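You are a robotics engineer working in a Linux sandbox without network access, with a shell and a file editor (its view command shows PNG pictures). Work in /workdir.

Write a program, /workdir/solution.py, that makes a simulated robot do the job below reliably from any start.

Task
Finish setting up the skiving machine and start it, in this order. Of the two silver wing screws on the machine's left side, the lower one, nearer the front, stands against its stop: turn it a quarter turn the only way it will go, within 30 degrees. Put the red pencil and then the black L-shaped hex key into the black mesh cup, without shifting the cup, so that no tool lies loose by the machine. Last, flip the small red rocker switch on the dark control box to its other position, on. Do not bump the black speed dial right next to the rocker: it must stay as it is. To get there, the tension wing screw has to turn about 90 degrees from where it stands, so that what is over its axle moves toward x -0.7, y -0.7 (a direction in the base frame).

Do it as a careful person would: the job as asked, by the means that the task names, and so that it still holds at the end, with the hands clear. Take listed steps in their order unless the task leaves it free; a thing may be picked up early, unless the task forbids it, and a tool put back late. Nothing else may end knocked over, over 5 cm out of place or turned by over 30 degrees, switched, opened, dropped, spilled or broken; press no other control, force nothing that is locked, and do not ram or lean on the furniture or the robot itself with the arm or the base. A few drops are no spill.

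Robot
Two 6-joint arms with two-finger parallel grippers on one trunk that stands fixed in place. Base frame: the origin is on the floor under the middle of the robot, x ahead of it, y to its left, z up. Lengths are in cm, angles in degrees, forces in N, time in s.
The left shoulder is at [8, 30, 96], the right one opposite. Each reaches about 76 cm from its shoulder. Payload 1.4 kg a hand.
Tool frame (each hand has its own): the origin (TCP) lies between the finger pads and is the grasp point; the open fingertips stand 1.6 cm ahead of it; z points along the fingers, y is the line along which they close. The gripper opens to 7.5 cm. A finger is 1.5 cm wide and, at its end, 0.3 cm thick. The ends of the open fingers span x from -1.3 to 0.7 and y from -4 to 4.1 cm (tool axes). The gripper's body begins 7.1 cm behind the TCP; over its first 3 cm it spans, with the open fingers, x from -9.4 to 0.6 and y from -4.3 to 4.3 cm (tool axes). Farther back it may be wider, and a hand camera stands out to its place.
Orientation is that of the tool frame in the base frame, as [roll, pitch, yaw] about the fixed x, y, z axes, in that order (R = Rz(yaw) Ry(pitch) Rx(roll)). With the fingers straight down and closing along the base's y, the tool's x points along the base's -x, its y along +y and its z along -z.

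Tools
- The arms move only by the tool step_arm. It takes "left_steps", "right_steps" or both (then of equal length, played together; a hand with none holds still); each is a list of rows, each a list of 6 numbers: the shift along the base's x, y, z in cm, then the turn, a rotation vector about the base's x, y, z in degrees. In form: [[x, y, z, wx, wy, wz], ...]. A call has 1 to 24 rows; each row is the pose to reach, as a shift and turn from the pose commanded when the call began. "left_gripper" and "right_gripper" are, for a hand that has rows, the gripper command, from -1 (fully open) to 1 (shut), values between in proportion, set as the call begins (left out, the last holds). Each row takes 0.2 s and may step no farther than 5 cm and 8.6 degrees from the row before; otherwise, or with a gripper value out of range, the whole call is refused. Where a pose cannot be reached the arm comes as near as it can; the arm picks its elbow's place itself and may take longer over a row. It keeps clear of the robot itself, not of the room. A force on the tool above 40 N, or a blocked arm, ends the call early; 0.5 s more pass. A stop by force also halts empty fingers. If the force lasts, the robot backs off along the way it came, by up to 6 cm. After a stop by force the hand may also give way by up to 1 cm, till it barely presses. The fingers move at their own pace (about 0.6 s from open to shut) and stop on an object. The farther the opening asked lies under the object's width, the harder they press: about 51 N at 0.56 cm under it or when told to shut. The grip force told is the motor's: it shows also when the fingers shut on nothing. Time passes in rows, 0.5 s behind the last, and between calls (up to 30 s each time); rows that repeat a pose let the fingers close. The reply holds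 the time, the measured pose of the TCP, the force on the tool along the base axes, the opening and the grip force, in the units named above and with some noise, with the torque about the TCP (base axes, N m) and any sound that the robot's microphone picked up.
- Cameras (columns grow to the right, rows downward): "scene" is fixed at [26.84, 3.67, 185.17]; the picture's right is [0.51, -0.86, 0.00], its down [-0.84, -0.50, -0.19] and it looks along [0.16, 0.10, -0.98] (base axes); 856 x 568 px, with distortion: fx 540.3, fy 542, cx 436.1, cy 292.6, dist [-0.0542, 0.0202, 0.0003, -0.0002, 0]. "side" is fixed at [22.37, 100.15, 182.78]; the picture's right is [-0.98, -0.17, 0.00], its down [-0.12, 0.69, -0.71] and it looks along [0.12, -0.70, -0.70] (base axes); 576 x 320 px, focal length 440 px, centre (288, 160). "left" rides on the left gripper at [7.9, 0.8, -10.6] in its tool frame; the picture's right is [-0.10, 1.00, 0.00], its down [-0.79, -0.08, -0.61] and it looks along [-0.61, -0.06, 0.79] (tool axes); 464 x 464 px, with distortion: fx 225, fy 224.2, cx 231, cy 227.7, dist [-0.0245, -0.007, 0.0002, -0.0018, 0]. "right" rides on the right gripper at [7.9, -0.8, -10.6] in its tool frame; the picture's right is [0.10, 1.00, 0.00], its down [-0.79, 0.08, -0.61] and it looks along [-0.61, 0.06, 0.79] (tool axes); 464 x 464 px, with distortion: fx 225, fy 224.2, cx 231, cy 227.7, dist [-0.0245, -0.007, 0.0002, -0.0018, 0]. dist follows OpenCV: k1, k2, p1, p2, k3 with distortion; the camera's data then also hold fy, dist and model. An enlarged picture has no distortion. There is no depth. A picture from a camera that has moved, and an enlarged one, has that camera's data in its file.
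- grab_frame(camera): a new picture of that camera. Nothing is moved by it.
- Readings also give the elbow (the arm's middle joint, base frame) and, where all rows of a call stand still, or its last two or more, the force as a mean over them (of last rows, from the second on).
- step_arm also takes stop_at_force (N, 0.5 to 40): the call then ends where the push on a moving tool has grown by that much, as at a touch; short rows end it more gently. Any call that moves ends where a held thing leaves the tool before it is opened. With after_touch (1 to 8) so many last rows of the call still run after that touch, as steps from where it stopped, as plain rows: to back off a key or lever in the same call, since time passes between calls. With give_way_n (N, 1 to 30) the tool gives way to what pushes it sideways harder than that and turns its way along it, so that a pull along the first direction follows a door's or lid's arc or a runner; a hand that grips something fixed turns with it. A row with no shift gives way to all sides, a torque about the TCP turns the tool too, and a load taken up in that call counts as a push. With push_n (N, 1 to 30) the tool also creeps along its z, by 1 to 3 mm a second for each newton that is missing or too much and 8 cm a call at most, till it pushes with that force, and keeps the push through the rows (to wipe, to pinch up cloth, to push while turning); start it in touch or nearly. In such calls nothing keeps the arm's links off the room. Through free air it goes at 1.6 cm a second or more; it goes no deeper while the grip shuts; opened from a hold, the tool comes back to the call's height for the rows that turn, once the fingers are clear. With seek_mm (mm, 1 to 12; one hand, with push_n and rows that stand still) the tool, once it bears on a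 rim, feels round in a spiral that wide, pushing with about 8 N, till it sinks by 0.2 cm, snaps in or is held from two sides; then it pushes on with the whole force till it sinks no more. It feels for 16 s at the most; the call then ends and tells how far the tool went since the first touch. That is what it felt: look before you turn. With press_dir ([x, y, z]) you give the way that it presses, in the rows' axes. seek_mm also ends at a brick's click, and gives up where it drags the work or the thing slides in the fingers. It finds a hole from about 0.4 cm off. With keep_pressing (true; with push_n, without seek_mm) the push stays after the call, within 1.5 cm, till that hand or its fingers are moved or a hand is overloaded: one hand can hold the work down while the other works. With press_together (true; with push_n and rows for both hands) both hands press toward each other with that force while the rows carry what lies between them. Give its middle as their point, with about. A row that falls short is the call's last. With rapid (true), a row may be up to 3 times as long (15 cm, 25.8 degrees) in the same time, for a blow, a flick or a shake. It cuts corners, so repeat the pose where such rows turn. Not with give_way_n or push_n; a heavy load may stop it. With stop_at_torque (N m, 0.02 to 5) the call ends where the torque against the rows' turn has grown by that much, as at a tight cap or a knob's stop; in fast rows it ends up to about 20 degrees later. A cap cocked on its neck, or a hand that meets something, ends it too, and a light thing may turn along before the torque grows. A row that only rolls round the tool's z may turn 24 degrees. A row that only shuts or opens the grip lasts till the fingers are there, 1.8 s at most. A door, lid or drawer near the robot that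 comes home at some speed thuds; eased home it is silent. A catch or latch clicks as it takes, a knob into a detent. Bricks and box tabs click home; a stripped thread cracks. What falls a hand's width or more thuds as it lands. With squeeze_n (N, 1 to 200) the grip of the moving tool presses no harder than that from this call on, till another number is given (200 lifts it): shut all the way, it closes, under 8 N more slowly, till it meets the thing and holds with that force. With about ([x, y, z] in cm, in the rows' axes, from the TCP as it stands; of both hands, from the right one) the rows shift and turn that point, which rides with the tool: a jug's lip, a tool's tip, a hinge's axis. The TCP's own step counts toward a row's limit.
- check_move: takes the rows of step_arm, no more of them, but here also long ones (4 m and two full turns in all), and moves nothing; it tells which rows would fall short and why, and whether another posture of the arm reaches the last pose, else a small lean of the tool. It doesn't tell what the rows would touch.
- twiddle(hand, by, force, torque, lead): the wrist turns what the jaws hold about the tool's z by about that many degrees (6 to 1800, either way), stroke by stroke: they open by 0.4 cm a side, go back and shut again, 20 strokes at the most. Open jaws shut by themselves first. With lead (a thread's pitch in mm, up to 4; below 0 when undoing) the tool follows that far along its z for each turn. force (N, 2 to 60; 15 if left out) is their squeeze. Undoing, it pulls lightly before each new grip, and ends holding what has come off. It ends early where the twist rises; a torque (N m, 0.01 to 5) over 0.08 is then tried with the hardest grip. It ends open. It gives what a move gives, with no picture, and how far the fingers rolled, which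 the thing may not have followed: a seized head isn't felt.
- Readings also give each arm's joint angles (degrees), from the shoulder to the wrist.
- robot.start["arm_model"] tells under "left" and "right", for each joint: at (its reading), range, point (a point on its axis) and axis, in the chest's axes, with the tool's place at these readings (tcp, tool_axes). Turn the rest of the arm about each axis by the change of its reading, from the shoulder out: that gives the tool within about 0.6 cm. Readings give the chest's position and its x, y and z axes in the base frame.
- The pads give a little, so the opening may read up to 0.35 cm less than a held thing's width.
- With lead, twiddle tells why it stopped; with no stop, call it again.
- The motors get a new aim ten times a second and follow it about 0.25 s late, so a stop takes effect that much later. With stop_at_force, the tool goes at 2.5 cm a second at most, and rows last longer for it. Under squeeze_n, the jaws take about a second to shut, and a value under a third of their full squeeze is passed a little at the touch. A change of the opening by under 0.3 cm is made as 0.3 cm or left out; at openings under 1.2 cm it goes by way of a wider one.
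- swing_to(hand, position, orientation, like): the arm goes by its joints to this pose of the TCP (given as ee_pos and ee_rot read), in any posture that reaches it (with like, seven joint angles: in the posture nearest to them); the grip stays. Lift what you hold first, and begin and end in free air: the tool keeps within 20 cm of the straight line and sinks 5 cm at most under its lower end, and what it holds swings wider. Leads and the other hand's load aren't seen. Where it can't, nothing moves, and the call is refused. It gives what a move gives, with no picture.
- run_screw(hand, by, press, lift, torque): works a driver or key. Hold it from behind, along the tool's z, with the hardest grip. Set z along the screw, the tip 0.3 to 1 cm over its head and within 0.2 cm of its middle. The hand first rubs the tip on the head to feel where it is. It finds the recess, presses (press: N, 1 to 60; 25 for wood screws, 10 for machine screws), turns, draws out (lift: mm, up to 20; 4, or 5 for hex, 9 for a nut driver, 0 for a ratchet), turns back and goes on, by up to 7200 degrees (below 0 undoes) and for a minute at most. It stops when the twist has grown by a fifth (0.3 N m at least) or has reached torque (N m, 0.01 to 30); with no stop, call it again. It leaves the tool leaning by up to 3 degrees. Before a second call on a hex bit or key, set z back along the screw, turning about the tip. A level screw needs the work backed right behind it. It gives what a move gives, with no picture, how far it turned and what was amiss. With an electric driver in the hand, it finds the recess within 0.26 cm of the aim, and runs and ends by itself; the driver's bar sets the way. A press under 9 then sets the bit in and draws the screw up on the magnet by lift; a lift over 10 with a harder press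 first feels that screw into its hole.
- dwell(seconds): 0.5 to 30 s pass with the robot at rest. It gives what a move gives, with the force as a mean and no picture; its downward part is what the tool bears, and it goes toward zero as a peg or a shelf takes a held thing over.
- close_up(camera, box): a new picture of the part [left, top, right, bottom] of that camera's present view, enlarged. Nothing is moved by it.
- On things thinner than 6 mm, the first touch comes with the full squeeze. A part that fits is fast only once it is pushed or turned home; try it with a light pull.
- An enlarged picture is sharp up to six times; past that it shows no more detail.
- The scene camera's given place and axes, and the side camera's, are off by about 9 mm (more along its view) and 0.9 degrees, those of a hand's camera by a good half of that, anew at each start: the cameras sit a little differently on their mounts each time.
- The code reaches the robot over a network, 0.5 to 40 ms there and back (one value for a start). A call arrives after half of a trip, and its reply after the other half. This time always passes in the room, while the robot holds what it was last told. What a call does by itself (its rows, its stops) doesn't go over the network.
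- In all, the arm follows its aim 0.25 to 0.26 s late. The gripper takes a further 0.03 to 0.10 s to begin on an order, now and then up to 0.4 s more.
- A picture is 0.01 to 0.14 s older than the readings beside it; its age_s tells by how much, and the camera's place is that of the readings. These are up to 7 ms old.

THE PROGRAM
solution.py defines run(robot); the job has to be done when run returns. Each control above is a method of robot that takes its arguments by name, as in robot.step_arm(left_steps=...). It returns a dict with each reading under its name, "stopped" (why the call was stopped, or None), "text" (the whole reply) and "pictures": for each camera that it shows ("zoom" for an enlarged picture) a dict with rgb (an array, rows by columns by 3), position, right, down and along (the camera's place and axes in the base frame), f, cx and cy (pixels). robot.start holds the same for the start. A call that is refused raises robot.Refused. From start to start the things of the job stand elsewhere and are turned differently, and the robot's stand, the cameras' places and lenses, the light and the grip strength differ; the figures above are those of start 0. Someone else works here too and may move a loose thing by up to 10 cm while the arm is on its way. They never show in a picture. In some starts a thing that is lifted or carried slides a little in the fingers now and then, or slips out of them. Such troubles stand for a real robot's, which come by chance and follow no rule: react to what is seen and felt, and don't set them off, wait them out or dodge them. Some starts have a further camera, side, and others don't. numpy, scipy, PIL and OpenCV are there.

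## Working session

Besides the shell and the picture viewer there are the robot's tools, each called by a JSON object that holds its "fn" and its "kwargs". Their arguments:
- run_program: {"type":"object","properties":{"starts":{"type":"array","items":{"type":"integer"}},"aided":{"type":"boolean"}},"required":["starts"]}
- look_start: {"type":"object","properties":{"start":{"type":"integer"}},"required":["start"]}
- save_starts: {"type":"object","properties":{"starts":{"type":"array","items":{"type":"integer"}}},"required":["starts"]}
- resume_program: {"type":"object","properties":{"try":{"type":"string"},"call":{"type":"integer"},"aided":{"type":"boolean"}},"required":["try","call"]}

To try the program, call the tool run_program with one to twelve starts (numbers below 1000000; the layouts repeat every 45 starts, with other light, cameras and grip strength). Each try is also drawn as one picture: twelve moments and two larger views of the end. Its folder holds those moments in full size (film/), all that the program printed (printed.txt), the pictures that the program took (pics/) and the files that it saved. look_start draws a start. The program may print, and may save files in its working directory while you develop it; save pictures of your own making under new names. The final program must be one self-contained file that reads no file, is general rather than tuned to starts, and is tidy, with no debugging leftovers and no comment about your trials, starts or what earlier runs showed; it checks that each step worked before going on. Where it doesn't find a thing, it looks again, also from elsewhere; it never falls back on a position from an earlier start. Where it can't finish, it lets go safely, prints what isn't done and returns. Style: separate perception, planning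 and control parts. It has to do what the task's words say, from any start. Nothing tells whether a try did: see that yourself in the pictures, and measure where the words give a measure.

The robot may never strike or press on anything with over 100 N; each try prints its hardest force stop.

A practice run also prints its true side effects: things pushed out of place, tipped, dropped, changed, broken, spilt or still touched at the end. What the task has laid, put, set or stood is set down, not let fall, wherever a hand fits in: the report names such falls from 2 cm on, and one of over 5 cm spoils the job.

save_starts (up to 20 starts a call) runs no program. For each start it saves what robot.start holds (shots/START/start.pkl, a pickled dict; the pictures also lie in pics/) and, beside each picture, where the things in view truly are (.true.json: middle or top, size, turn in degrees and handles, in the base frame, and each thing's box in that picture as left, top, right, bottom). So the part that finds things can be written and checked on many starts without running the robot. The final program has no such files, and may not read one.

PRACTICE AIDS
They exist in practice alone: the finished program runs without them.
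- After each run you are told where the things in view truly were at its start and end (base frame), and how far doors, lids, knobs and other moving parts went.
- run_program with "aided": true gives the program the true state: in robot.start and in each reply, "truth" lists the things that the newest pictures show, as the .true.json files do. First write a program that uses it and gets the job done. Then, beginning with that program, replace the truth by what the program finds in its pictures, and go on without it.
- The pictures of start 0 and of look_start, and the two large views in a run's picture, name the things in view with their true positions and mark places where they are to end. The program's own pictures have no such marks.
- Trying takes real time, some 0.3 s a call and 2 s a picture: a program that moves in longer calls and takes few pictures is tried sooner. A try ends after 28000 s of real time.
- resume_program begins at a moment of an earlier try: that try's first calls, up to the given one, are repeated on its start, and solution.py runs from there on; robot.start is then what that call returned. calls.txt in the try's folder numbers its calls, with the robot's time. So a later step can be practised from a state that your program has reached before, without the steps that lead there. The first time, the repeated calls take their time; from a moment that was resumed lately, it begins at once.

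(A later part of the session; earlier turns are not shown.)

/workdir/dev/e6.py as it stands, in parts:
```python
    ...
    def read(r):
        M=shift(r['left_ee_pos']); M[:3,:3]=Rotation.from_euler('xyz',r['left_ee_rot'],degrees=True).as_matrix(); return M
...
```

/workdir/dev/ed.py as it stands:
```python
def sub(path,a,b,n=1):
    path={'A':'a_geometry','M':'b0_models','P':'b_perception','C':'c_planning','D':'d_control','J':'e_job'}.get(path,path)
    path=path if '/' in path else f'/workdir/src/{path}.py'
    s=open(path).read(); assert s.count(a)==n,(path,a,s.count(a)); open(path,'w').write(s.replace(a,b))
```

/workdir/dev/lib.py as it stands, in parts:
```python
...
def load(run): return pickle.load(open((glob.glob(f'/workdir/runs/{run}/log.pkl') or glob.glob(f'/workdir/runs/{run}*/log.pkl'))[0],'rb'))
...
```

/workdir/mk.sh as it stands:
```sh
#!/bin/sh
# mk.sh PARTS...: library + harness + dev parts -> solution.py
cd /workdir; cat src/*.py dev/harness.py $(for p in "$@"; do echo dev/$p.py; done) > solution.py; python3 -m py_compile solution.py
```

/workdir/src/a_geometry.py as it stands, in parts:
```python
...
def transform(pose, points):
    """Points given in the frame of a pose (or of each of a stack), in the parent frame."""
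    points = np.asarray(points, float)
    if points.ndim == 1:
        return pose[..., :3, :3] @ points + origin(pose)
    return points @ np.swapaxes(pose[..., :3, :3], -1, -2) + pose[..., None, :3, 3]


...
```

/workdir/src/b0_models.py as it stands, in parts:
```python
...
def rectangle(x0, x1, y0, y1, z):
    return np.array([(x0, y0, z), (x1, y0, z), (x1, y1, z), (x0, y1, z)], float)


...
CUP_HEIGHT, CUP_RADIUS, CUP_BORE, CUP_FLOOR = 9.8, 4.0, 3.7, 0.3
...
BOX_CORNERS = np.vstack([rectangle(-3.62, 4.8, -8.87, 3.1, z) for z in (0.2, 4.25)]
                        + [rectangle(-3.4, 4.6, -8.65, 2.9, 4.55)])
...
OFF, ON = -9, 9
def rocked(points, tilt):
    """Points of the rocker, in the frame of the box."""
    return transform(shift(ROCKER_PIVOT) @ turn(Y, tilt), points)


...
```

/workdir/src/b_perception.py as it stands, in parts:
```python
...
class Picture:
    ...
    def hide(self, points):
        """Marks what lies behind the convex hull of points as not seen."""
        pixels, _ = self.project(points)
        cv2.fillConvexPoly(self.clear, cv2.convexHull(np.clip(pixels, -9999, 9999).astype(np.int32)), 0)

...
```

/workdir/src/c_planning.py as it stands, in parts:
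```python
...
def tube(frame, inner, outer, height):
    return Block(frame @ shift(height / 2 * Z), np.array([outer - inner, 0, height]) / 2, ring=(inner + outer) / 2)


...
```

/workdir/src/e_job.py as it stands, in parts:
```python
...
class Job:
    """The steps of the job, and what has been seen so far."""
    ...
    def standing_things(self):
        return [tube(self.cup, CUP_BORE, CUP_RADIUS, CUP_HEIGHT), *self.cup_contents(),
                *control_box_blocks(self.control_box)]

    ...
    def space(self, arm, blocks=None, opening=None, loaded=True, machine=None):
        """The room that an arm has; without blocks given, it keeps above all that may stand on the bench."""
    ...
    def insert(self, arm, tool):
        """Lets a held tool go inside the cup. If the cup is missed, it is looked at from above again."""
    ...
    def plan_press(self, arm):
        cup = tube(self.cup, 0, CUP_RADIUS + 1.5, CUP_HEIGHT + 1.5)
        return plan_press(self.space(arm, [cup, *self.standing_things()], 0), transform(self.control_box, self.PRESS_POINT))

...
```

```bash
cd /workdir; cat src/b_perception.py
```

```text
# =============================================================================
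# Perception
# =============================================================================

DEBUG = []


class Picture:
    """A picture with its pinhole camera."""

    DIRECTIONS = 16

    def __init__(self, rgb, focal, centre, pose):
        self.rgb, self.focal, self.centre, self.pose = rgb, focal, centre, pose
        self.size = len(rgb)
        self.clear = np.ones(rgb.shape[:2], np.uint8)

    @classmethod
    def of(cls, data):
        pose = shift(data["position"])
        pose[:3, :3] = Rotation.from_matrix(np.column_stack([data["right"], data["down"], data["along"]])).as_matrix()
        return cls(np.asarray(data["rgb"]), float(data["f"]), np.array([data["cx"], data["cy"]], float), pose)

    def reduced(self, factor):
        size = int(self.size * min(factor, 1))
        scale = size / self.size
        rgb, clear = (cv2.resize(image, (size, size), interpolation=cv2.INTER_AREA) for image in (self.rgb, self.clear))
        smaller = Picture(rgb, self.focal * scale, (self.centre + 0.5) * scale - 0.5, self.pose)
        smaller.clear = clear
        return smaller

    def scaled_to(self, resolution, point):
        """The picture with at most so many pixels to the cm at a point."""
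        return self.reduced(resolution * length(origin(self.pose) - point) / self.focal)

    def project(self, points):
        """The pixels and the depths of points."""
        local = transform(inverse(self.pose), points)
        depth = local[..., 2]
        return self.centre + self.focal * local[..., :2] / np.maximum(depth, 0.1)[..., None], depth

    def hide(self, points):
        """Marks what lies behind the convex hull of points as not seen."""
        pixels, _ = self.project(points)
        cv2.fillConvexPoly(self.clear, cv2.convexHull(np.clip(pixels, -9999, 9999).astype(np.int32)), 0)

    def shows(self, pixels):
        inside = ((pixels > 2) & (pixels < self.size - 3)).all(axis=-1)
        column, row = np.moveaxis(np.clip(pixels, 0, self.size - 1).astype(int), -1, 0)
        return inside & (self.clear[row, column] > 0)

    @cached_property
    def levels(self):
        return np.log(cv2.GaussianBlur(self.rgb.astype(np.float32), (0, 0), 0.8) + 20)

    @cached_property
    def redness(self):
        return self.levels[..., 0] - self.levels[..., 1]

    @cached_property
    def darkness(self):
        return -self.levels[..., 0]

    @cached_property
    def gradient(self):
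        """The gradient of the log brightness, in units of what makes a faint edge."""
        grey = cv2.GaussianBlur(self.rgb.astype(np.float32).mean(axis=2), (0, 0), 1.0)
        level = np.log(grey + 25)
        gradient = np.dstack([cv2.Sobel(level, cv2.CV_32F, 1, 0), cv2.Sobel(level, cv2.CV_32F, 0, 1)]) / 8
        return gradient / max(0.008, 2.5 * np.percentile(length(gradient), 30))

    @cached_property
    def edge_distances(self):
        """For each direction of the gradient, every pixel's distance to such an edge."""
        across, down = (np.clip(100 * self.gradient[..., i], -3e4, 3e4).astype(np.int16) for i in (0, 1))
        edges = (cv2.Canny(across, down, 100, 200, L2gradient=True) > 0) & (self.clear > 0)
        direction, step = heading(self.gradient), 360 / self.DIRECTIONS
        others = [~edges | (np.abs(wrapped(direction - step * k)) > step) for k in range(self.DIRECTIONS)]
        return [cv2.distanceTransform(other.astype(np.uint8), cv2.DIST_L2, 3) for other in others]

    def edge_nearness(self, tolerance):
        """How much nearer each pixel is to an edge of each direction than its surroundings are."""
        maps = [np.exp(-(np.minimum(distance / tolerance, 5)) ** 2 / 2) for distance in self.edge_distances]
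        width = int(10 * tolerance) + 10
        return np.array([near - 0.7 * cv2.blur(near, (width, width)) for near in maps]) * self.clear


def sample(image, pixels):
    """An image's values at a table of pixels."""
    pixels = pixels.astype(np.float32)
    return cv2.remap(image, pixels[..., 0], pixels[..., 1], cv2.INTER_LINEAR, borderMode=cv2.BORDER_REPLICATE)


def right_of(directions):
    return directions[..., ::-1] * (-1, 1)


def points_along(edges, counts):
    """Evenly spread points on edges, each with a second point a little farther along."""
    index = np.repeat(np.arange(len(edges)), counts)
    fraction = np.concatenate([(np.arange(count) + 0.5) / count for count in counts])
    start, way = edges[index, 0], edges[index, 1] - edges[index, 0]
    points = start + fraction[:, None] * way
    return np.stack([points, points + 0.1 * unit(way)]), index


def rank_poses(picture, edges, poses, tolerance):
    """How well the edges of a model lie on those of the picture, at each of the poses."""
    sizes = length(edges[:, 1] - edges[:, 0])
    points, _ = points_along(edges, np.clip(np.sqrt(sizes).round().astype(int), 1, 4))
    nearness, scores = picture.edge_nearness(tolerance), []
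    for part in np.array_split(poses, len(poses) // 2000 + 1):
        pixels, ahead = (picture.project(transform(part, p))[0] for p in points)
        direction = np.round(heading(right_of(ahead - pixels)) * picture.DIRECTIONS / 360).astype(int)
        column, row = np.moveaxis(np.clip(pixels, 0, picture.size - 1).round().astype(int), -1, 0)
        seen = picture.shows(pixels)
        total = (nearness[direction % picture.DIRECTIONS, row, column] * seen).sum(axis=1)
        scores.append(total / np.sqrt(seen.sum(axis=1) + 10))
    return np.concatenate(scores)


def measure_edges(picture, edges, pose, reach):
    """Looks across a model's edges for the picture's edges.

    Gives the points tried, their normals in the picture, the offsets of what was
    found (nan for nothing) and the edges that the points belong to.
    """
    ends, depths = picture.project(transform(pose, edges))
    counts = np.clip(length(ends[:, 1] - ends[:, 0]) / 7, 1, 10).astype(int)
    points, index = points_along(edges, counts)
    points = transform(pose, points)
    (pixels, ahead), _ = picture.project(points)
    seen = picture.shows(pixels) & (depths[index].min(axis=1) > 2)
    points, pixels, normals = points[0, seen], pixels[seen], right_of(unit(ahead - pixels)[seen])
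    if not seen.any():
        return points, normals, np.empty(0), index[seen]
    steps = np.arange(-reach - 1, reach + 2)
    gradient = sample(picture.gradient, pixels[:, None] + steps[:, None] * normals[:, None])
    across = (gradient * normals[:, None]).sum(axis=-1)
    before, middle, after = across[:, :-2], across[:, 1:-1], across[:, 2:]
    is_edge = (middle >= before) & (middle > after) & (middle > 1) & (middle > 0.88 * length(gradient[:, 1:-1]))
    merit = is_edge * np.sqrt(np.abs(middle)) * np.exp(-(steps[1:-1] / reach) ** 2)
    best = np.arange(len(merit)), merit.argmax(axis=1)
    bend = np.minimum(before[best] - 2 * middle[best] + after[best], -1e-6)
    offsets = steps[1:-1][best[1]] + (before[best] - after[best]) / (2 * bend)
    return points, normals, np.where(is_edge[best], offsets, np.nan), index[seen]


Fit = namedtuple("Fit", "pose found share covariance")


def is_sound(fit, found, share):
    return fit.found >= found and fit.share >= share


def fit_edges(views, start, expected, doubt, reaches=(8, 6, 4, 3, 2, 2)):
    """Refines a model's pose on (picture, edges) pairs that were taken from one camera pose.

    The fit begins at start. It leans toward expected as far as the doubt about
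    that (cm, degrees, at the camera) warrants.
    """
    camera, pose = views[0][0].pose, start
    stiffness = 1 / np.repeat(doubt, 3) ** 2
    for reach in reaches:
        slopes, offsets = [], []
        for picture, edges in views:
            points, normals, found, _ = measure_edges(picture, edges, pose, reach)
            local = transform(inverse(camera), points)
            by_shift = np.column_stack([normals, -(normals * local[:, :2]).sum(axis=1) / local[:, 2]])
            by_shift *= picture.focal / local[:, 2:]
            slopes.append(np.hstack([by_shift, np.radians(np.cross(local, by_shift))]))
            offsets.append(found)
        tried = np.concatenate(offsets)
        slopes, offsets = np.vstack(slopes)[np.isfinite(tried)], tried[np.isfinite(tried)]
        strayed, step = six_values(inverse(camera) @ pose @ inverse(expected) @ camera), np.zeros(6)
        for _ in range(3):
            weighted = slopes.T * 0.25 / (1 + ((offsets - slopes @ step) / (0.4 * reach)) ** 2) ** 2
            covariance = np.linalg.inv(weighted @ slopes + np.diag(stiffness))
            step = covariance @ (weighted @ offsets - stiffness * strayed)
        pose = camera @ disturbance(step) @ inverse(camera) @ pose
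    found = int((np.abs(offsets - slopes @ step) < 1.2).sum())
    return Fit(pose, found, found / max(len(tried), 1), covariance)


def best_fit(views, candidates, tolerance, expected, doubt):
    """Fits a model from the most promising of many candidate poses."""
    picture, edges = views[0]
    marks = np.array([edges.min(axis=(0, 1)), edges.max(axis=(0, 1)), edges[0, 0]])
    leaders = candidates[np.argsort(-rank_poses(picture, edges, candidates, tolerance))[:300]]
    fits = []
    while len(leaders) and len(fits) < 8:
        first = leaders[0]
        fits.append(fit_edges(views, first, first if expected is None else expected, doubt))
        pixels, _ = picture.project(transform(leaders, marks))
        leaders = leaders[length(pixels - pixels[0]).max(axis=1) > 2 * tolerance]
    return max(fits, key=lambda fit: fit.found * fit.share)


def refind(views, expected, doubt):
    """Fits a model that is about at the expected pose."""
    camera = views[0][0].pose
    candidates = camera @ scatter(6000, np.repeat(doubt, 3)) @ inverse(camera) @ expected
    return best_fit(views, candidates, 4, expected, doubt)


def in_front(machine, poses):
    """Those of the poses that lie on the stretch of bench in front of the machine."""
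    local = origin(inverse(machine) @ poses)
    return poses[(local[:, 0] > -64) & (local[:, 0] < -16) & (local[:, 1] > -80) & (local[:, 1] < 35)]


def standing_poses(picture, where, step, mark, height, yaws, least_dip=20):
    """Upright poses at a height that bring a model's mark onto a grid of pixels, where a mask allows."""
    pixels = step * np.argwhere((where & (picture.clear > 0))[::step, ::step])[:, ::-1]
    rays = unit(np.column_stack([pixels - picture.centre, np.full(len(pixels), picture.focal)])) @ picture.pose[:3, :3].T
    rays = rays[rays[:, 2] < -np.sin(np.radians(least_dip))]
    spots = origin(picture.pose) + rays * (height + mark[2] - picture.pose[2, 3]) / rays[:, 2:]
    return (shift(spots)[:, None] @ turn(Z, yaws) @ shift(-mark)).reshape(-1, 4, 4)


def outline(picture, pose, corners):
    """The edges that bound a dark convex body in a picture."""
    pixels, _ = picture.project(transform(pose, corners))
    return closed(corners[cv2.convexHull(pixels.astype(np.float32), clockwise=True, returnPoints=False).ravel()])


def search_machine(pictures):
    """Looks for the machine anywhere in pictures whose camera may be well off its given pose."""
    views = [(picture, MACHINE_EDGES) for picture in pictures]
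    for error in (0, -6, 6):
        poses = standing_poses(pictures[0], True, 5, MACHINE_MIDDLE, BENCH + AXLE_HEIGHT + error,
                               np.arange(-80, 81, 5), least_dip=12)
        fit = best_fit(views, poses, 3, None, (3, 8))
        if is_sound(fit, 120, 0.55):
            return fit
    return None


def search_cup(picture, machine):
    """The likeliest pose of the cup in a wide view, or None."""
    poses = np.vstack([standing_poses(picture, True, 4, CUP_HEIGHT * Z, BENCH + error, [0.0]) for error in (-1, 1)])
    poses = in_front(machine, poses)
    if not len(poses):
        return None
    fit = best_fit([(picture, CUP_RINGS)], poses, 3, None, (1, 1))
    return upright(fit.pose, CUP_HEIGHT) if is_sound(fit, 20, 0.35) else None


def confirm_cup(picture, pose):
    """The exact pose of the cup if it is about at pose, else None."""
    picture = picture.scaled_to(10, transform(pose, CUP_HEIGHT * Z))
    wall = outline(picture, pose, CUP_WALL)
    sides = wall[wall[:, 0, 2] != wall[:, 1, 2]]
    edges = np.vstack([outline(picture, pose, CUP_RIM), outline(picture, pose, CUP_BASE), CUP_MOUTH, sides])
    fit = refind([(picture, edges)], pose, (1.2, 1.5))
    DEBUG.append(fit)
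    foot = origin(upright(fit.pose, CUP_HEIGHT))
    return shift(foot) if is_sound(fit, 40, 0.5) and abs(foot[2] - BENCH) < 2.2 else None


def misses_cup(picture, pose):
    """Whether a view from any side has the cup's place in sight, but not the cup there."""
    top = transform(pose, CUP_HEIGHT * Z)
    if picture.shows(picture.project(transform(pose, CUP_RIM))[0]).mean() < 0.5:
        return False
    picture = picture.scaled_to(7, top)
    fit = refind([(picture, outline(picture, pose, CUP_BODY))], pose, (0.7, 1.0))
    DEBUG.append((fit, transform(fit.pose, CUP_HEIGHT * Z) - top))
    return fit.share < 0.52 or length(transform(fit.pose, CUP_HEIGHT * Z) - top) > 1.6


def search_box(picture, machine):
    """The likeliest pose of the control box in a wide view, or None."""
    poses = standing_poses(picture, picture.redness > 0.45, 4, ROCKER_PIVOT + 0.55 * Z, BENCH, np.arange(0, 360, 6))
    poses = in_front(machine, poses)
    if not len(poses):
        return None
    edges = np.vstack([closed(BOX_CORNERS[:4]), closed(BOX_CORNERS[4:8]), closed(rocked(ROCKER_FACE, 0))])
    return upright(best_fit([(picture, edges)], poses, 4, None, (1, 1)).pose, ROCKER_PIVOT[2])


def confirm_box(picture, pose):
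    """The exact pose of the control box if it is about at pose, else None."""
    nearby = shift((BENCH - pose[2, 3]) * Z) @ pose @ scatter(8000, (1, 1, 0.25, 0, 0, 5))
    models = [np.vstack([outline(picture, pose, BOX_CORNERS), closed(rocked(ROCKER_FACE, tilt))]) for tilt in (OFF, ON)]
    fit = max((best_fit([(picture, edges)], nearby, 4, None, (0.5, 1.5)) for edges in models), key=lambda fit: fit.found)
    DEBUG.append(fit)
    return upright(fit.pose, ROCKER_PIVOT[2]) if is_sound(fit, 32, 0.5) else None


def slant(pixels):
    """The direction in which the convex hull of pixels is longest."""
    moments = cv2.moments(cv2.convexHull(pixels.astype(np.float32)))
    return np.degrees(np.arctan2(2 * moments["mu11"], moments["mu20"] - moments["mu02"])) / 2


def read_rocker(picture, box_pose):
    """ON or OFF, by the slant of the rocker's red patch; None if the view does not tell."""
    on, off, face = (picture.project(transform(box_pose, rocked(points, tilt)))[0]
                     for points, tilt in ((ROCKER_BODY, ON), (ROCKER_BODY, OFF), (ROCKER_FACE, 0)))
    if not picture.shows(face).all():
        return None
    column, row = face.mean(axis=0).astype(int)
    _, patches = cv2.connectedComponents((picture.redness > picture.redness[row, column] / 2).astype(np.uint8))
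    seen = slant(np.argwhere(patches == patches[row, column])[:, ::-1])
    from_on, from_off = (abs(wrapped(seen - slant(pixels), 180)) for pixels in (on, off))
    DEBUG.append((from_on, from_off))
    if min(from_on, from_off) > 6 or abs(from_on - from_off) < 6:
        return None
    return ON if from_on < from_off else OFF


def read_wings(picture, machine):
    """The angle of the screw's wings from upright toward the front, or None if they are not made out."""
    angles, x, z = combinations(np.arange(0, 180, 2), *[np.linspace(-0.2, 0.2, 15)] * 2)
    scores = rank_poses(picture, WING_EDGES, machine @ shift(np.column_stack([x, 0 * x, z])) @ turn(Y, -angles), 2)
    best = angles[scores.argmax()]
    rival = scores[np.abs(wrapped(angles - best, 180)) > 20].max()
    DEBUG.append((best, scores.max(), rival))
    return best if scores.max() > rival + 0.2 else None


def stroke_strengths(picture, tool, strokes, poses, unseen=0.0):
    """For each pose, from 0 to 1, how clearly lines of a tool's colour and width run along the strokes."""
    colour = getattr(picture, tool.colour)
    points, _ = points_along(strokes, [8] * len(strokes))
    strengths = []
    for part in np.array_split(poses, len(poses) // 10000 + 1):
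        (pixels, depths), (ahead, _) = (picture.project(transform(part, p)) for p in points)
        aside = right_of(unit(ahead - pixels)) * (1.5 + 2 * tool.radius * picture.focal / np.maximum(depths, 5))[..., None]
        contrasts = sample(colour, pixels) - np.array([sample(colour, pixels + aside), sample(colour, pixels - aside)])
        weaker, stronger = np.sort(np.tanh(np.maximum(contrasts, 0) / 0.3), axis=0)
        strengths.append(np.where(picture.shows(pixels), 0.75 * weaker + 0.25 * stronger, unseen))
    return np.vstack(strengths).mean(axis=-1)


def match_tool(picture, tool, poses, unseen=0.0):
    """Homes in on a lying tool from candidate poses. Gives the best pose and its score."""
    def rate(poses):
        return (stroke_strengths(picture, tool, tool.strokes, poses, unseen)
                - 0.5 * stroke_strengths(picture, tool, tool.gaps, poses))

    for scale in (1, 0.5, 0.25):
        leaders = poses[np.argsort(-rate(poses))[:40]]
        changes = disturbance(RANDOM.normal(size=(50 * len(leaders), 6)) * (0.8, 0.2, 0, 0, 0, 2) * scale)
        poses = np.repeat(leaders, 50, axis=0) @ changes
    scores = rate(poses)
    DEBUG.append(scores.max())
    return poses[scores.argmax()], scores.max()


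def search_tool(tool, picture, machine):
    """The likeliest pose of a lying tool in a wide view, or None."""
    thin = cv2.morphologyEx(getattr(picture, tool.colour), cv2.MORPH_TOPHAT, np.ones((21, 21))) > 0.3
    poses = standing_poses(picture, thin, 2, 0 * Z, BENCH + tool.radius, np.arange(0, 180, 4), least_dip=25)
    poses = in_front(machine, poses)
    if not len(poses):
        return None
    poses = poses[np.argsort(-stroke_strengths(picture, tool, tool.axes[:1] * 0.7, poses))[:4000]]
    pose, score = match_tool(picture, tool, np.vstack([poses @ flip for flip in (np.eye(4), *turn(np.eye(3), 180))]))
    return pose if score > 0.6 else None


def confirm_tool(tool, picture, pose):
    """The exact pose of a tool if it lies about at pose, else None."""
    nearby = pose @ disturbance(RANDOM.normal(size=(4000, 6)) * (1.0, 1.0, 0, 0, 0, 3))
    pose, score = match_tool(picture, tool, nearby, unseen=0.6)
    return pose if score > 0.76 else None


def measure_held(tool, pictures, moved_by, amounts, least_score):
    """The amount for which moved_by puts a held tool's end where it is in the pictures, or None."""
    (points, _), _ = points_along(tool.ends, [8] * len(tool.ends))
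    probes = [transform(moved_by(amounts), points + beyond * np.sign(points) * X) for beyond in (-tool.inset, -0.14, 0.14)]
    scores = np.zeros(len(amounts))
    for picture in pictures:
        pixels, _ = picture.project(np.array(probes))
        deep, inner, outer = (sample(getattr(picture, tool.colour), each) for each in pixels)
        steps = np.maximum(np.minimum(deep, inner) - outer, 0) * picture.shows(pixels[-1])
        scores += np.tanh(steps / 0.4).sum(axis=1) / 8 / len(pictures)
    DEBUG.append((amounts[scores.argmax()], scores.max()))
    return amounts[scores.argmax()] if scores.max() > least_score else None


def along(ways):
    """Poses whose x axes point along ways."""
    return turn(Z, heading(ways)) @ turn(Y, -np.degrees(np.arcsin(unit(ways)[:, 2])))


def shows_key_in(picture, cup):
    """Whether the upper part of the hex key is seen through the cup's mouth, leaning on its wall."""
    picture = picture.scaled_to(9, transform(cup, CUP_HEIGHT * Z))
    mouth, _ = picture.project(transform(cup, circle(CUP_BORE - 0.3, 9.5)))
    picture.clear &= cv2.fillConvexPoly(np.zeros_like(picture.clear), mouth.astype(np.int32), 1)
    count, reach, shaft = 20000, CUP_BORE - KEY.radius, length(KEY.axes[0, 1] - KEY.axes[0, 0])
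    feet, tops = transform(turn(Z, RANDOM.uniform(0, 360, (2, count))), reach * X)
    feet *= np.sqrt(RANDOM.random((count, 1)))
    ways = tops - feet + np.sqrt(shaft**2 - length(tops - feet) ** 2)[:, None] * Z
    poses = cup @ shift(feet + RANDOM.uniform(0.5, 1.5, (count, 1)) * Z) @ along(ways)
    upper_part = np.array([(3.1, 0, 0), (8.9, 0, 0)])
    ends, _ = picture.project(transform(poses, upper_part))
    poses = poses[length(ends[:, 0] - ends[:, 1]) > 22]
    DEBUG.append(stroke_strengths(picture, KEY, upper_part[None], poses).max())
    return stroke_strengths(picture, KEY, upper_part[None], poses).max() > 0.78


def find_leaning_pencil(views):
    """The pose, in the cup's frame, of a pencil that leans on its rim in all the (picture, cup) pairs; or None.

    Left to itself a pencil lies straight across the cup, so such poses are preferred.
    """
    foot_side, askew = combinations(np.arange(0, 360, 3), np.arange(-140, 141, 7))
    reach = CUP_BORE - PENCIL.radius
    feet = transform(turn(Z, foot_side), (reach, 0, CUP_FLOOR + 0.2))
    ways = transform(turn(Z, foot_side + 180 + askew), (reach, 0, CUP_HEIGHT)) - feet
    poses = shift(feet) @ along(ways) @ shift(PENCIL.axes[0, 1])
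    scores = np.mean([stroke_strengths(picture, PENCIL, PENCIL.strokes, cup @ poses)
                      - 0.5 * stroke_strengths(picture, PENCIL, PENCIL.gaps, cup @ poses) for picture, cup in views], axis=0)
    DEBUG.append(scores.max())
    return poses[np.argmax(scores - np.abs(askew) / 700)] if scores.max() > 0.55 else None


def finger_edges(opening):
    """The outline of both fingers as the hand camera sees it, in the tool frame."""
    corners = np.array([(0.76, 2.08, -4.8), (0.72, 0.64, -1.31), (0.69, 0.16, 1.49),
                        (0.43, 0.0, 1.62), (-0.71, -0.06, 1.32), (-4.59, 0.14, -3.2)]) + opening / 2 * Y
    edges = np.stack([corners[:-1], corners[1:]], axis=1)
    return np.concatenate([edges, edges[:, ::-1] * (1, -1, 1)])


def hide_gripper(picture, tool, opening):
    finger = np.array([(1.0, -0.2, 2.0), (1.0, 0.6, 2.0), (-1, -0.2, 2.0), (-9.5, -0.3, -5), (1, -0.3, -6),
                       (1, 2.7, -5), (-9.5, 2.7, -5), (1, 2.7, -8)]) + opening / 2 * Y
    body = np.column_stack(combinations((1.2, -9), (-4.8, 4.8), (-5.3, -12)))
    for part in (finger, finger * (1, -1, 1), body):
        picture.hide(transform(tool, part))


class Calibration:
    """Works out the arms' joint offsets, the camera mounts and the machine's pose from sightings."""

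    ARM_DOUBT = np.array([0.8, 2.5, 4, 4, 2.5, 2.5, 0.45, 0.45, 0.45, 0.3, 0.3, 0.3])
    MACHINE_DOUBT = np.array([10, 10, 0.5, 10])
    PLAY = np.diag(np.repeat((0.15, 0.3), 3) ** 2)

    def __init__(self, arms, machine):
        self.arms, self.first_guess, self.machine = arms, machine, machine
        self.doubt = np.concatenate([self.ARM_DOUBT] * len(arms) + [self.MACHINE_DOUBT])
        self.values = np.zeros(len(self.doubt))
        self.sightings = []

    def add(self, arm, fit, of_fingers=False):
        """Takes in a fit of the machine, or of the arm's own fingers, made at the arm's present pose."""
        covariance = fit.covariance + self.PLAY * (0.01 if of_fingers else 1)
        weights = np.linalg.inv(np.linalg.cholesky(covariance))
        joints = None if of_fingers else arm.joints - arm.kinematics.offsets
        self.sightings.append((self.arms.index(arm), joints, inverse(arm.camera) @ fit.pose, weights))
        self.values = least_squares(self.misfit, self.values, loss="soft_l1", f_scale=2).x
        offsets, mounts, self.machine = self.unpack(self.values)
        for each, offset, mount in zip(self.arms, offsets, mounts):
            each.kinematics.offsets, each.mount = offset, mount

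    def unpack(self, values):
        of_arms, of_machine = values[:-4].reshape(-1, 12), values[-4:]
        mounts = [arm.lens.pose @ disturbance(error) for arm, error in zip(self.arms, of_arms[:, 6:])]
        return of_arms[:, :6], mounts, self.first_guess @ shift(of_machine[:3]) @ turn(Z, of_machine[3])

    def misfit(self, values):
        offsets, mounts, machine = self.unpack(values)
        misfits = [values / self.doubt]
        for index, joints, seen, weights in self.sightings:
            expected = inverse(mounts[index])
            if joints is not None:
                expected = expected @ inverse(self.arms[index].kinematics.tool(joints + offsets[index])) @ machine
            misfits.append(weights @ six_values(seen @ inverse(expected)))
        return np.concatenate(misfits)
```

```bash
cd /workdir; sed -n 226,238p runs/033_start25/calls.txt | cut -c1-200; cat > dev/t51.py <<'E'
import pickle,sys,numpy as np
sys.path.insert(0,'/workdir/dev')
np.set_printoptions(precision=1,suppress=True,linewidth=200)
exec(open('/workdir/src/a_geometry.py').read())
L=pickle.load(open(f'/workdir/runs/{sys.argv[1]}/log.pkl','rb'))
for i,e in enumerate(L):
    if 'press_down' in e['stack']:
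        r=e['r']; rows=np.array(e['kw']['left_steps'])
        print(i,len(rows),rows[-1],np.array(r['left_joint angles']),r['left_force'],r['left_wrist_torque'],r['stopped'] and r['stopped'][:20])
E
python3 dev/t51.py 033_start25;  python3 dev/t51.py 032_start18
```

```text
226 403.8 s close_up
227 405.7 s step_arm
228 406.6 s step_arm
229 409.3 s step_arm
230 411.0 s step_arm
231 412.8 s step_arm
232 414.5 s step_arm
233 416.2 s step_arm
234 418.4 s step_arm
235 419.6 s step_arm
236 422.1 s step_arm
237 424.2 s step_arm
238 425.0 s swing_to
205 15 [-0.   0.  -3.4 -0.  -0.   0. ] [21.  79.8  0.  38.2 -5.7 99.3 80.3] [-7.0, 2.5, 4.0] [0.03, 0.09, -0.04] None
206 6 [-0.5  0.2 -1.5  1.   2.1 -0.1] [21.  79.8  0.  38.4 -6.1 99.3 80.3] [-0.6, 1.1, 2.9] [0.08, 0.08, -0.03] None
207 6 [-0.5  0.2 -1.5  1.   2.1 -0.1] [21.  79.9  0.  38.7 -6.6 99.2 80.4] [-4.0, 1.8, 4.3] [0.0, 0.0, -0.03] None
208 6 [-0.6  0.2 -1.5  1.   2.1 -0.1] [20.9 80.1  0.  38.2 -6.  99.2 80.4] [-6.6, 2.7, 6.3] [-0.07, -0.09, 0.03] None
209 6 [-0.6  0.2 -1.4  1.   2.1 -0.1] [20.9 80.   0.  38.2 -7.6 99.2 80.7] [4.0, -1.4, -0.6] [-0.08, -0.06, 0.01] stopped in row 6 (le
210 4 [-0.7  0.2 -2.5  1.6  3.  -0.2] [21.  80.1  0.  38.2 -6.4 99.2 80.5] [-6.0, 2.8, 2.3] [-0.08, -0.09, 0.02] None
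228 11 [-0.   0.  -2.4 -0.  -0.   0. ] [ 22.7  77.1   0.   43.6  -5.7 106.5  94.4] [-4.8, 0.7, 2.1] [0.06, 0.09, -0.04] None
229 6 [-0.5  0.2 -1.5  1.1  2.1 -0.1] [ 22.7  77.3   0.   43.4  -5.7 106.5  94.5] [-6.3, 2.8, 3.5] [0.04, 0.05, -0.05] None
230 6 [-0.5  0.2 -1.5  1.1  2.1 -0.1] [ 22.7  77.4   0.   43.4  -6.  106.6  94.8] [-6.3, 2.1, 4.7] [-0.06, -0.09, -0.04] None
231 6 [-0.5  0.2 -1.4  1.1  2.1 -0.1] [ 22.7  77.4   0.   43.5  -6.  106.6  94.9] [-4.4, 2.5, 3.9] [0.01, -0.02, 0.01] None
232 6 [-0.6  0.2 -1.4  1.1  2.1 -0.1] [ 22.7  77.5   0.   43.6  -6.1 106.7  94.9] [-7.8, 3.1, 5.4] [-0.06, -0.07, -0.05] None
233 6 [-0.6  0.3 -1.4  1.1  2.1 -0.1] [ 22.7  77.6   0.   43.4  -6.8 106.8  95.1] [2.4, -1.0, -0.3] [-0.08, -0.12, 0.03] stopped in row 6 (le
234 3 [-0.4 -0.2 -1.2  0.9  1.6 -0.5] [ 22.7  77.6   0.   43.4  -5.7 106.8  95. ] [1.1, 0.7, 1.9] [0.0, 0.06, -0.05] None
208 13 [-0.  0. -3. -0.  0.  0.] [ 24.1  75.2   0.   44.   -4.4 112.5  93.3] [1.9, -1.0, 2.1] [0.05, 0.09, -0.03] None
209 6 [-0.4  0.2 -1.5  1.1  2.  -0.2] [ 24.   75.3   0.   45.   -6.6 112.5  93.6] [2.4, -0.7, 1.6] [0.05, 0.04, -0.05] None
210 6 [-0.5  0.2 -1.4  1.1  2.  -0.2] [ 24.1  75.4   0.   45.   -6.5 112.4  93.6] [-2.4, 1.0, 4.0] [-0.06, -0.11, 0.03] None
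211 6 [-0.5  0.2 -1.4  1.1  2.  -0.2] [ 24.1  75.4   0.   44.7  -5.8 112.5  93.7] [3.2, -1.5, 3.7] [0.02, 0.04, 0.01] None
212 6 [-0.6  0.2 -1.4  1.   2.  -0.2] [ 24.1  75.5   0.   44.8  -5.9 112.5  93.7] [-3.6, 0.6, 5.1] [0.0, -0.08, -0.06] None
213 6 [-0.6  0.2 -1.4  1.   2.  -0.2] [ 24.1  75.5   0.   45.2  -6.7 112.5  93.6] [2.0, -0.5, 5.6] [0.0, -0.05, 0.0] None
214 8 [-1.   0.4 -2.   1.6  3.  -0.3] [ 24.1  75.1   0.   46.   -9.3 112.6  94.2] [-2.7, 1.5, 1.7] [-0.09, -0.12, 0.0] stopped in row 8 (le
215 4 [-0.5  0.3 -2.   2.4  3.8 -0.3] [ 24.1  75.3   0.   44.1  -4.9 112.5  93.1] [-4.2, 2.5, 1.3] [-0.04, -0.02, -0.02] None
231 14 [-0.   0.  -3.2 -0.  -0.   0. ] [ 21.   75.3   0.   42.8  -1.3 100.1  98.5] [-7.1, 2.5, 2.5] [0.03, 0.12, -0.02] None
232 6 [-0.5  0.2 -1.4  1.   2.  -0.1] [ 21.   75.5   0.   42.7  -1.6 100.2  98.4] [-7.8, 3.2, 4.1] [0.03, 0.04, 0.0] None
233 6 [-0.5  0.2 -1.4  1.   2.  -0.1] [ 21.1  75.8   0.   42.3  -1.8 100.3  98.1] [1.2, 0.1, 4.0] [0.03, 0.08, -0.07] None
234 6 [-0.5  0.2 -1.4  1.   2.  -0.1] [ 21.1  75.9   0.   42.4  -1.7 100.3  98.1] [-2.8, 0.3, 5.9] [0.04, 0.06, -0.03] None
235 6 [-0.6  0.2 -1.4  1.   2.  -0.1] [ 21.   76.    0.   42.4  -2.1 100.2  98.1] [-1.3, -0.4, 5.0] [-0.01, 0.01, 0.01] None
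236 6 [-0.6  0.2 -1.4  1.   2.  -0.1] [ 21.   76.3   0.   42.5  -1.8 100.3  98.1] [-0.7, 0.6, 6.6] [0.03, 0.03, -0.01] None
237 9 [  2.7  -1.1   7.   -4.9 -10.1   0.5] [ 20.9  76.2   0.   43.   -3.4 100.2  98.3] [3.3, -1.4, 0.9] [0.01, 0.01, 0.03] None
```

```bash
cd /workdir; cat > solution.py <<'E'
import numpy as np
def show(tag,r):
    print(tag,r['t'],r['left_ee_pos'],r['left_force'],r['left_joint angles'],r['stopped'],[l for l in r['text'].splitlines() if not l.startswith(('left','right','t:','chest'))])
def run(robot):
    show('start',robot.start)
    for n in (8,11,14,18):
        r=robot.step_arm(left_steps=[[0,0,0,0,0,0]]*12,push_n=n,press_dir=[0,0,-1])
        show(n,r)
E
```

```text
(no output)
```

{"fn": "resume_program", "kwargs": {"try": "033_start25", "call": 233, "aided": true}}

```text
start 25: the program ran to its end; ended at 427 s after 4 calls; force stops 0; side effects: skiver switch is still touched; picture: runs/034_start25/film.png
truly, at the start (base frame, cm): tension wing screw middle [57.5, 49.8, 83.3], turned to -180.0 degrees (shut -180.0, open 180.0); pencil middle [41.6, 10.6, 78.4], turned 72.0 degrees; pen pot middle [48.0, -16.5, 82.9], turned -121.0 degrees; hex key middle [34.0, -2.1, 78.2], turned -125.0 degrees; skiver switch middle [74.6, 0.6, 83.1], turned to 9.0 degrees (shut 9.0, open -9.0); speed dial middle [78.1, -3.1, 83.4], turned to -45.0 degrees (shut -45.0, open 45.0); tan back panel middle [27.1, 61.7, 78.4], turned -43.0 degrees; gridded work mat middle [21.9, 62.2, 78.1], turned -45.0 degrees; chestnut leather pocket middle [36.1, 48.1, 78.4], turned -52.0 degrees; black leather middle [38.0, 63.5, 78.4], turned to 0.0 degrees (shut 0.0, open 80.0); brown leather middle [38.4, 49.9, 78.4], turned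 to -0.0 degrees (shut 0.0, open 80.0); brown leather middle [33.6, 46.2, 78.4], turned to -0.0 degrees (shut 0.0, open 80.0); black leather strap middle [34.3, 67.5, 78.4], turned 43.0 degrees; brown leather middle [41.7, 52.3, 78.4], turned to 0.0 degrees (shut 0.0, open 80.0); brown leather middle [31.3, 42.9, 78.4], turned to -0.0 degrees (shut 0.0, open 80.0); skived tan pocket middle [43.5, 54.8, 78.4], turned 144.0 degrees
truly, at the end (base frame, cm): tension wing screw middle [57.5, 49.8, 83.3], turned to -94.8 degrees (shut -180.0, open 180.0); pencil middle [48.4, -18.3, 85.7], turned -105.0 degrees; pen pot middle [48.0, -16.4, 82.9], turned -121.0 degrees; hex key middle [48.5, -16.4, 82.4], turned 142.0 degrees; skiver switch middle [74.6, 0.7, 83.1], turned to -8.8 degrees (shut 9.0, open -9.0); speed dial middle [78.1, -3.1, 83.4], turned to -45.0 degrees (shut -45.0, open 45.0); hand wheel middle [82.7, 16.3, 84.6], turned to 2696.7 degrees (shut 0.0, open 360.0); chestnut leather offcut middle [61.2, 4.7, 78.1], turned -95.0 degrees; burnishing wheel middle [94.6, -5.5, 87.5], turned to 0.0 degrees (shut 0.0, open 360.0); skiving machine cord middle [98.6, 11.0, 78.6]; spindle feed knob middle [64.5, 21.4, 80.8], turned to 0.0 degrees (shut -180.0, open 180.0); burnisher switch middle [95.1, -18.1, 81.7], turned to 9.0 degrees (shut 9.0, open -9.0); wide knurled knob middle [60.8, 25.7, 81.3], turned to 0.0 degrees (shut -180.0, open 180.0); bench brush middle [87.8, -21.5, 79.8], turned -45.0 degrees; edge burnisher cord middle [114.9, 2.0, 78.7]; small knurled knob middle [54.2, 33.5, 83.9], turned to 0.0 degrees (shut -180.0, open 180.0)
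truly, parts that move: tension wing screw turns from -180 (shut) to 180 (open) degrees: -180 at the start, -180 to -94.8 on the way, -94.8 at the end; skiver switch turns from 9 (shut) to -9 (open) degrees: 9 at the start, -9 to 9 on the way, -8.8 at the end; speed dial turns from -45 (shut) to 45 (open) degrees: -45 at the start, -45 to -45 on the way, -45 at the end; black leather turns from 0 (shut) to 80 (open) degrees: 0 at the start, 0 to 0 on the way, 0 at the end; brown leather turns from 0 (shut) to 80 (open) degrees: -0 at the start, -0 to -0 on the way, -0 at the end; brown leather turns from 0 (shut) to 80 (open) degrees: -0 at the start, -0 to -0 on the way, -0 at the end; brown leather turns from 0 (shut) to 80 (open) degrees: 0 at the start, 0 to 0 on the way, 0 at the end; brown leather turns from 0 (shut) to 80 (open) degrees: -0 at the start, -0 to -0 on the way, -0 at the end
start 416.2 [74.71, 1.81, 84.09] [-6.3, 3.8, 5.6] [22.7, 77.5, 0.0, 43.6, -6.1, 106.7, 94.9] None ['stops so far: 1']
8 419.1 [75.26, 1.69, 83.57] [-7.3, 3.6, 7.3] [22.7, 80.2, 0.0, 41.1, -8.2, 107.0, 94.9] None ['heard: click', 'stops so far: 1']
11 422.0 [76.02, 1.44, 83.26] [-12.6, 6.0, 11.2] [22.7, 84.2, 0.0, 36.5, -10.6, 107.1, 95.1] None ['stops so far: 1']
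14 425.5 [77.13, 1.51, 83.94] [-11.0, 4.4, 3.1] [22.4, 89.1, 0.0, 30.1, -14.7, 107.4, 96.0] stopped in row 12 (left hand): the arm was blocked (hand on something outside); the commanded pose is now the measured one ['stops so far: 2', 'stopped in row 12 (left hand): the arm was blocked (hand on something outside); the commanded pose is now the measured one']
18 427.4 [77.79, 1.35, 84.36] [0.5, -0.3, 3.6] [22.4, 96.9, 0.0, 16.9, -13.3, 107.5, 96.0] None ['stops so far: 2']
```

```bash
cd /workdir; cat > /tmp/e.py <<'E'
import sys; sys.path.insert(0,'/workdir/dev')
from ed import sub
sub('M','DIAL = np.array','BOX_WITH_CABLES = np.vstack([BOX_CORNERS, rectangle(4, 25, -12, 5, 0)])\nDIAL = np.array')
sub('J','picture.hide(transform(self.control_box, BOX_CORNERS))','picture.hide(transform(self.control_box, BOX_WITH_CABLES))')
sub('J','''    PRESS_POINT = np.array([1.25, 0.0, 5.7])
''','''    PRESS_LEVERS = (1.35, 1.6, 1.45, 1.75)  # how far from the pivot it is pressed, attempt by attempt
''')
sub('J','''    def plan_press(self, arm):
        cup = tube(self.cup, 0, CUP_RADIUS + 1.5, CUP_HEIGHT + 1.5)
        return plan_press(self.space(arm, [cup, *self.standing_things()], 0), transform(self.control_box, self.PRESS_POINT))

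    def press_rocker(self):''','''    def plan_press(self, arm, lever):
        cup = tube(self.cup, 0, CUP_RADIUS + 1.5, CUP_HEIGHT + 1.5)
        point = transform(self.control_box, rocked((lever, 0, 0.6), OFF))
        return plan_press(self.space(arm, [cup, *self.standing_things()], 0), point)

    def press_rocker(self, lever):''')
sub('J','{arm: self.plan_press(arm) for','{arm: self.plan_press(arm, lever) for')
sub('J','and self.plan_press(arm)','and self.plan_press(arm, lever)')
sub('J','''        for _ in range(4):
            with suppress(Setback):
                has_clicked = self.press_rocker()''','''        for lever in self.PRESS_LEVERS:
            with suppress(Setback):
                has_clicked = self.press_rocker(lever)''')
E
python3 /tmp/e.py; cat > dev/lever.py <<'E'
Job.PRESS_LEVERS=(1.75,1.6,1.45,1.35)
E
./mk.sh lever; ls dev
```

```text
base.py
coll.py
coll2.py
common.py
e1.py
e2.py
e3.py
e4.py
e5.py
e6.py
e7.py
e8.py
ed.py
err.pkl
f1.py
f2.py
f3.py
fake.py
fine.py
g1.py
g2.py
harness.py
holds.pkl
holds.py
kin.py
layouts.py
lever.py
lib.py
lines0.pkl
lines3d.py
lines4.py
lines_b.pkl
lines_m.pkl
match3.pkl
model0.py
mont.py
mounts.pkl
none.py
pick_edges.py
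poses1.pkl
sel.pkl
select_edges.py
sfm.py
sfm0.pkl
sfm1.pkl
sfm2.pkl
sfm3.pkl
sfm3.py
sfm3b.py
show.py
stats.pkl
summ.py
t1.py
t10.py
t11.py
t12.py
t13.py
t14.py
t15.py
t16.py
t17.py
t18.py
t19.py
t2.py
t20.py
t21.py
t22.py
t23.py
t24.py
t25.py
t26.py
t27.py
t28.py
t29.py
t3.py
t30.py
t31.py
t32.py
t33.py
t34.py
t35.py
t36.py
t37.py
t38.py
t39.py
t4.py
t40.py
t41.py
t42.py
t43.py
t44.py
t45.py
t46.py
t47.py
t48.py
t49.py
t5.py
t50.py
t51.py
t6.py
t7.py
t8.py
t9.py
table.txt
tk.py
tr.sh
util.py
views.py
views0.pkl
views1.pkl
```

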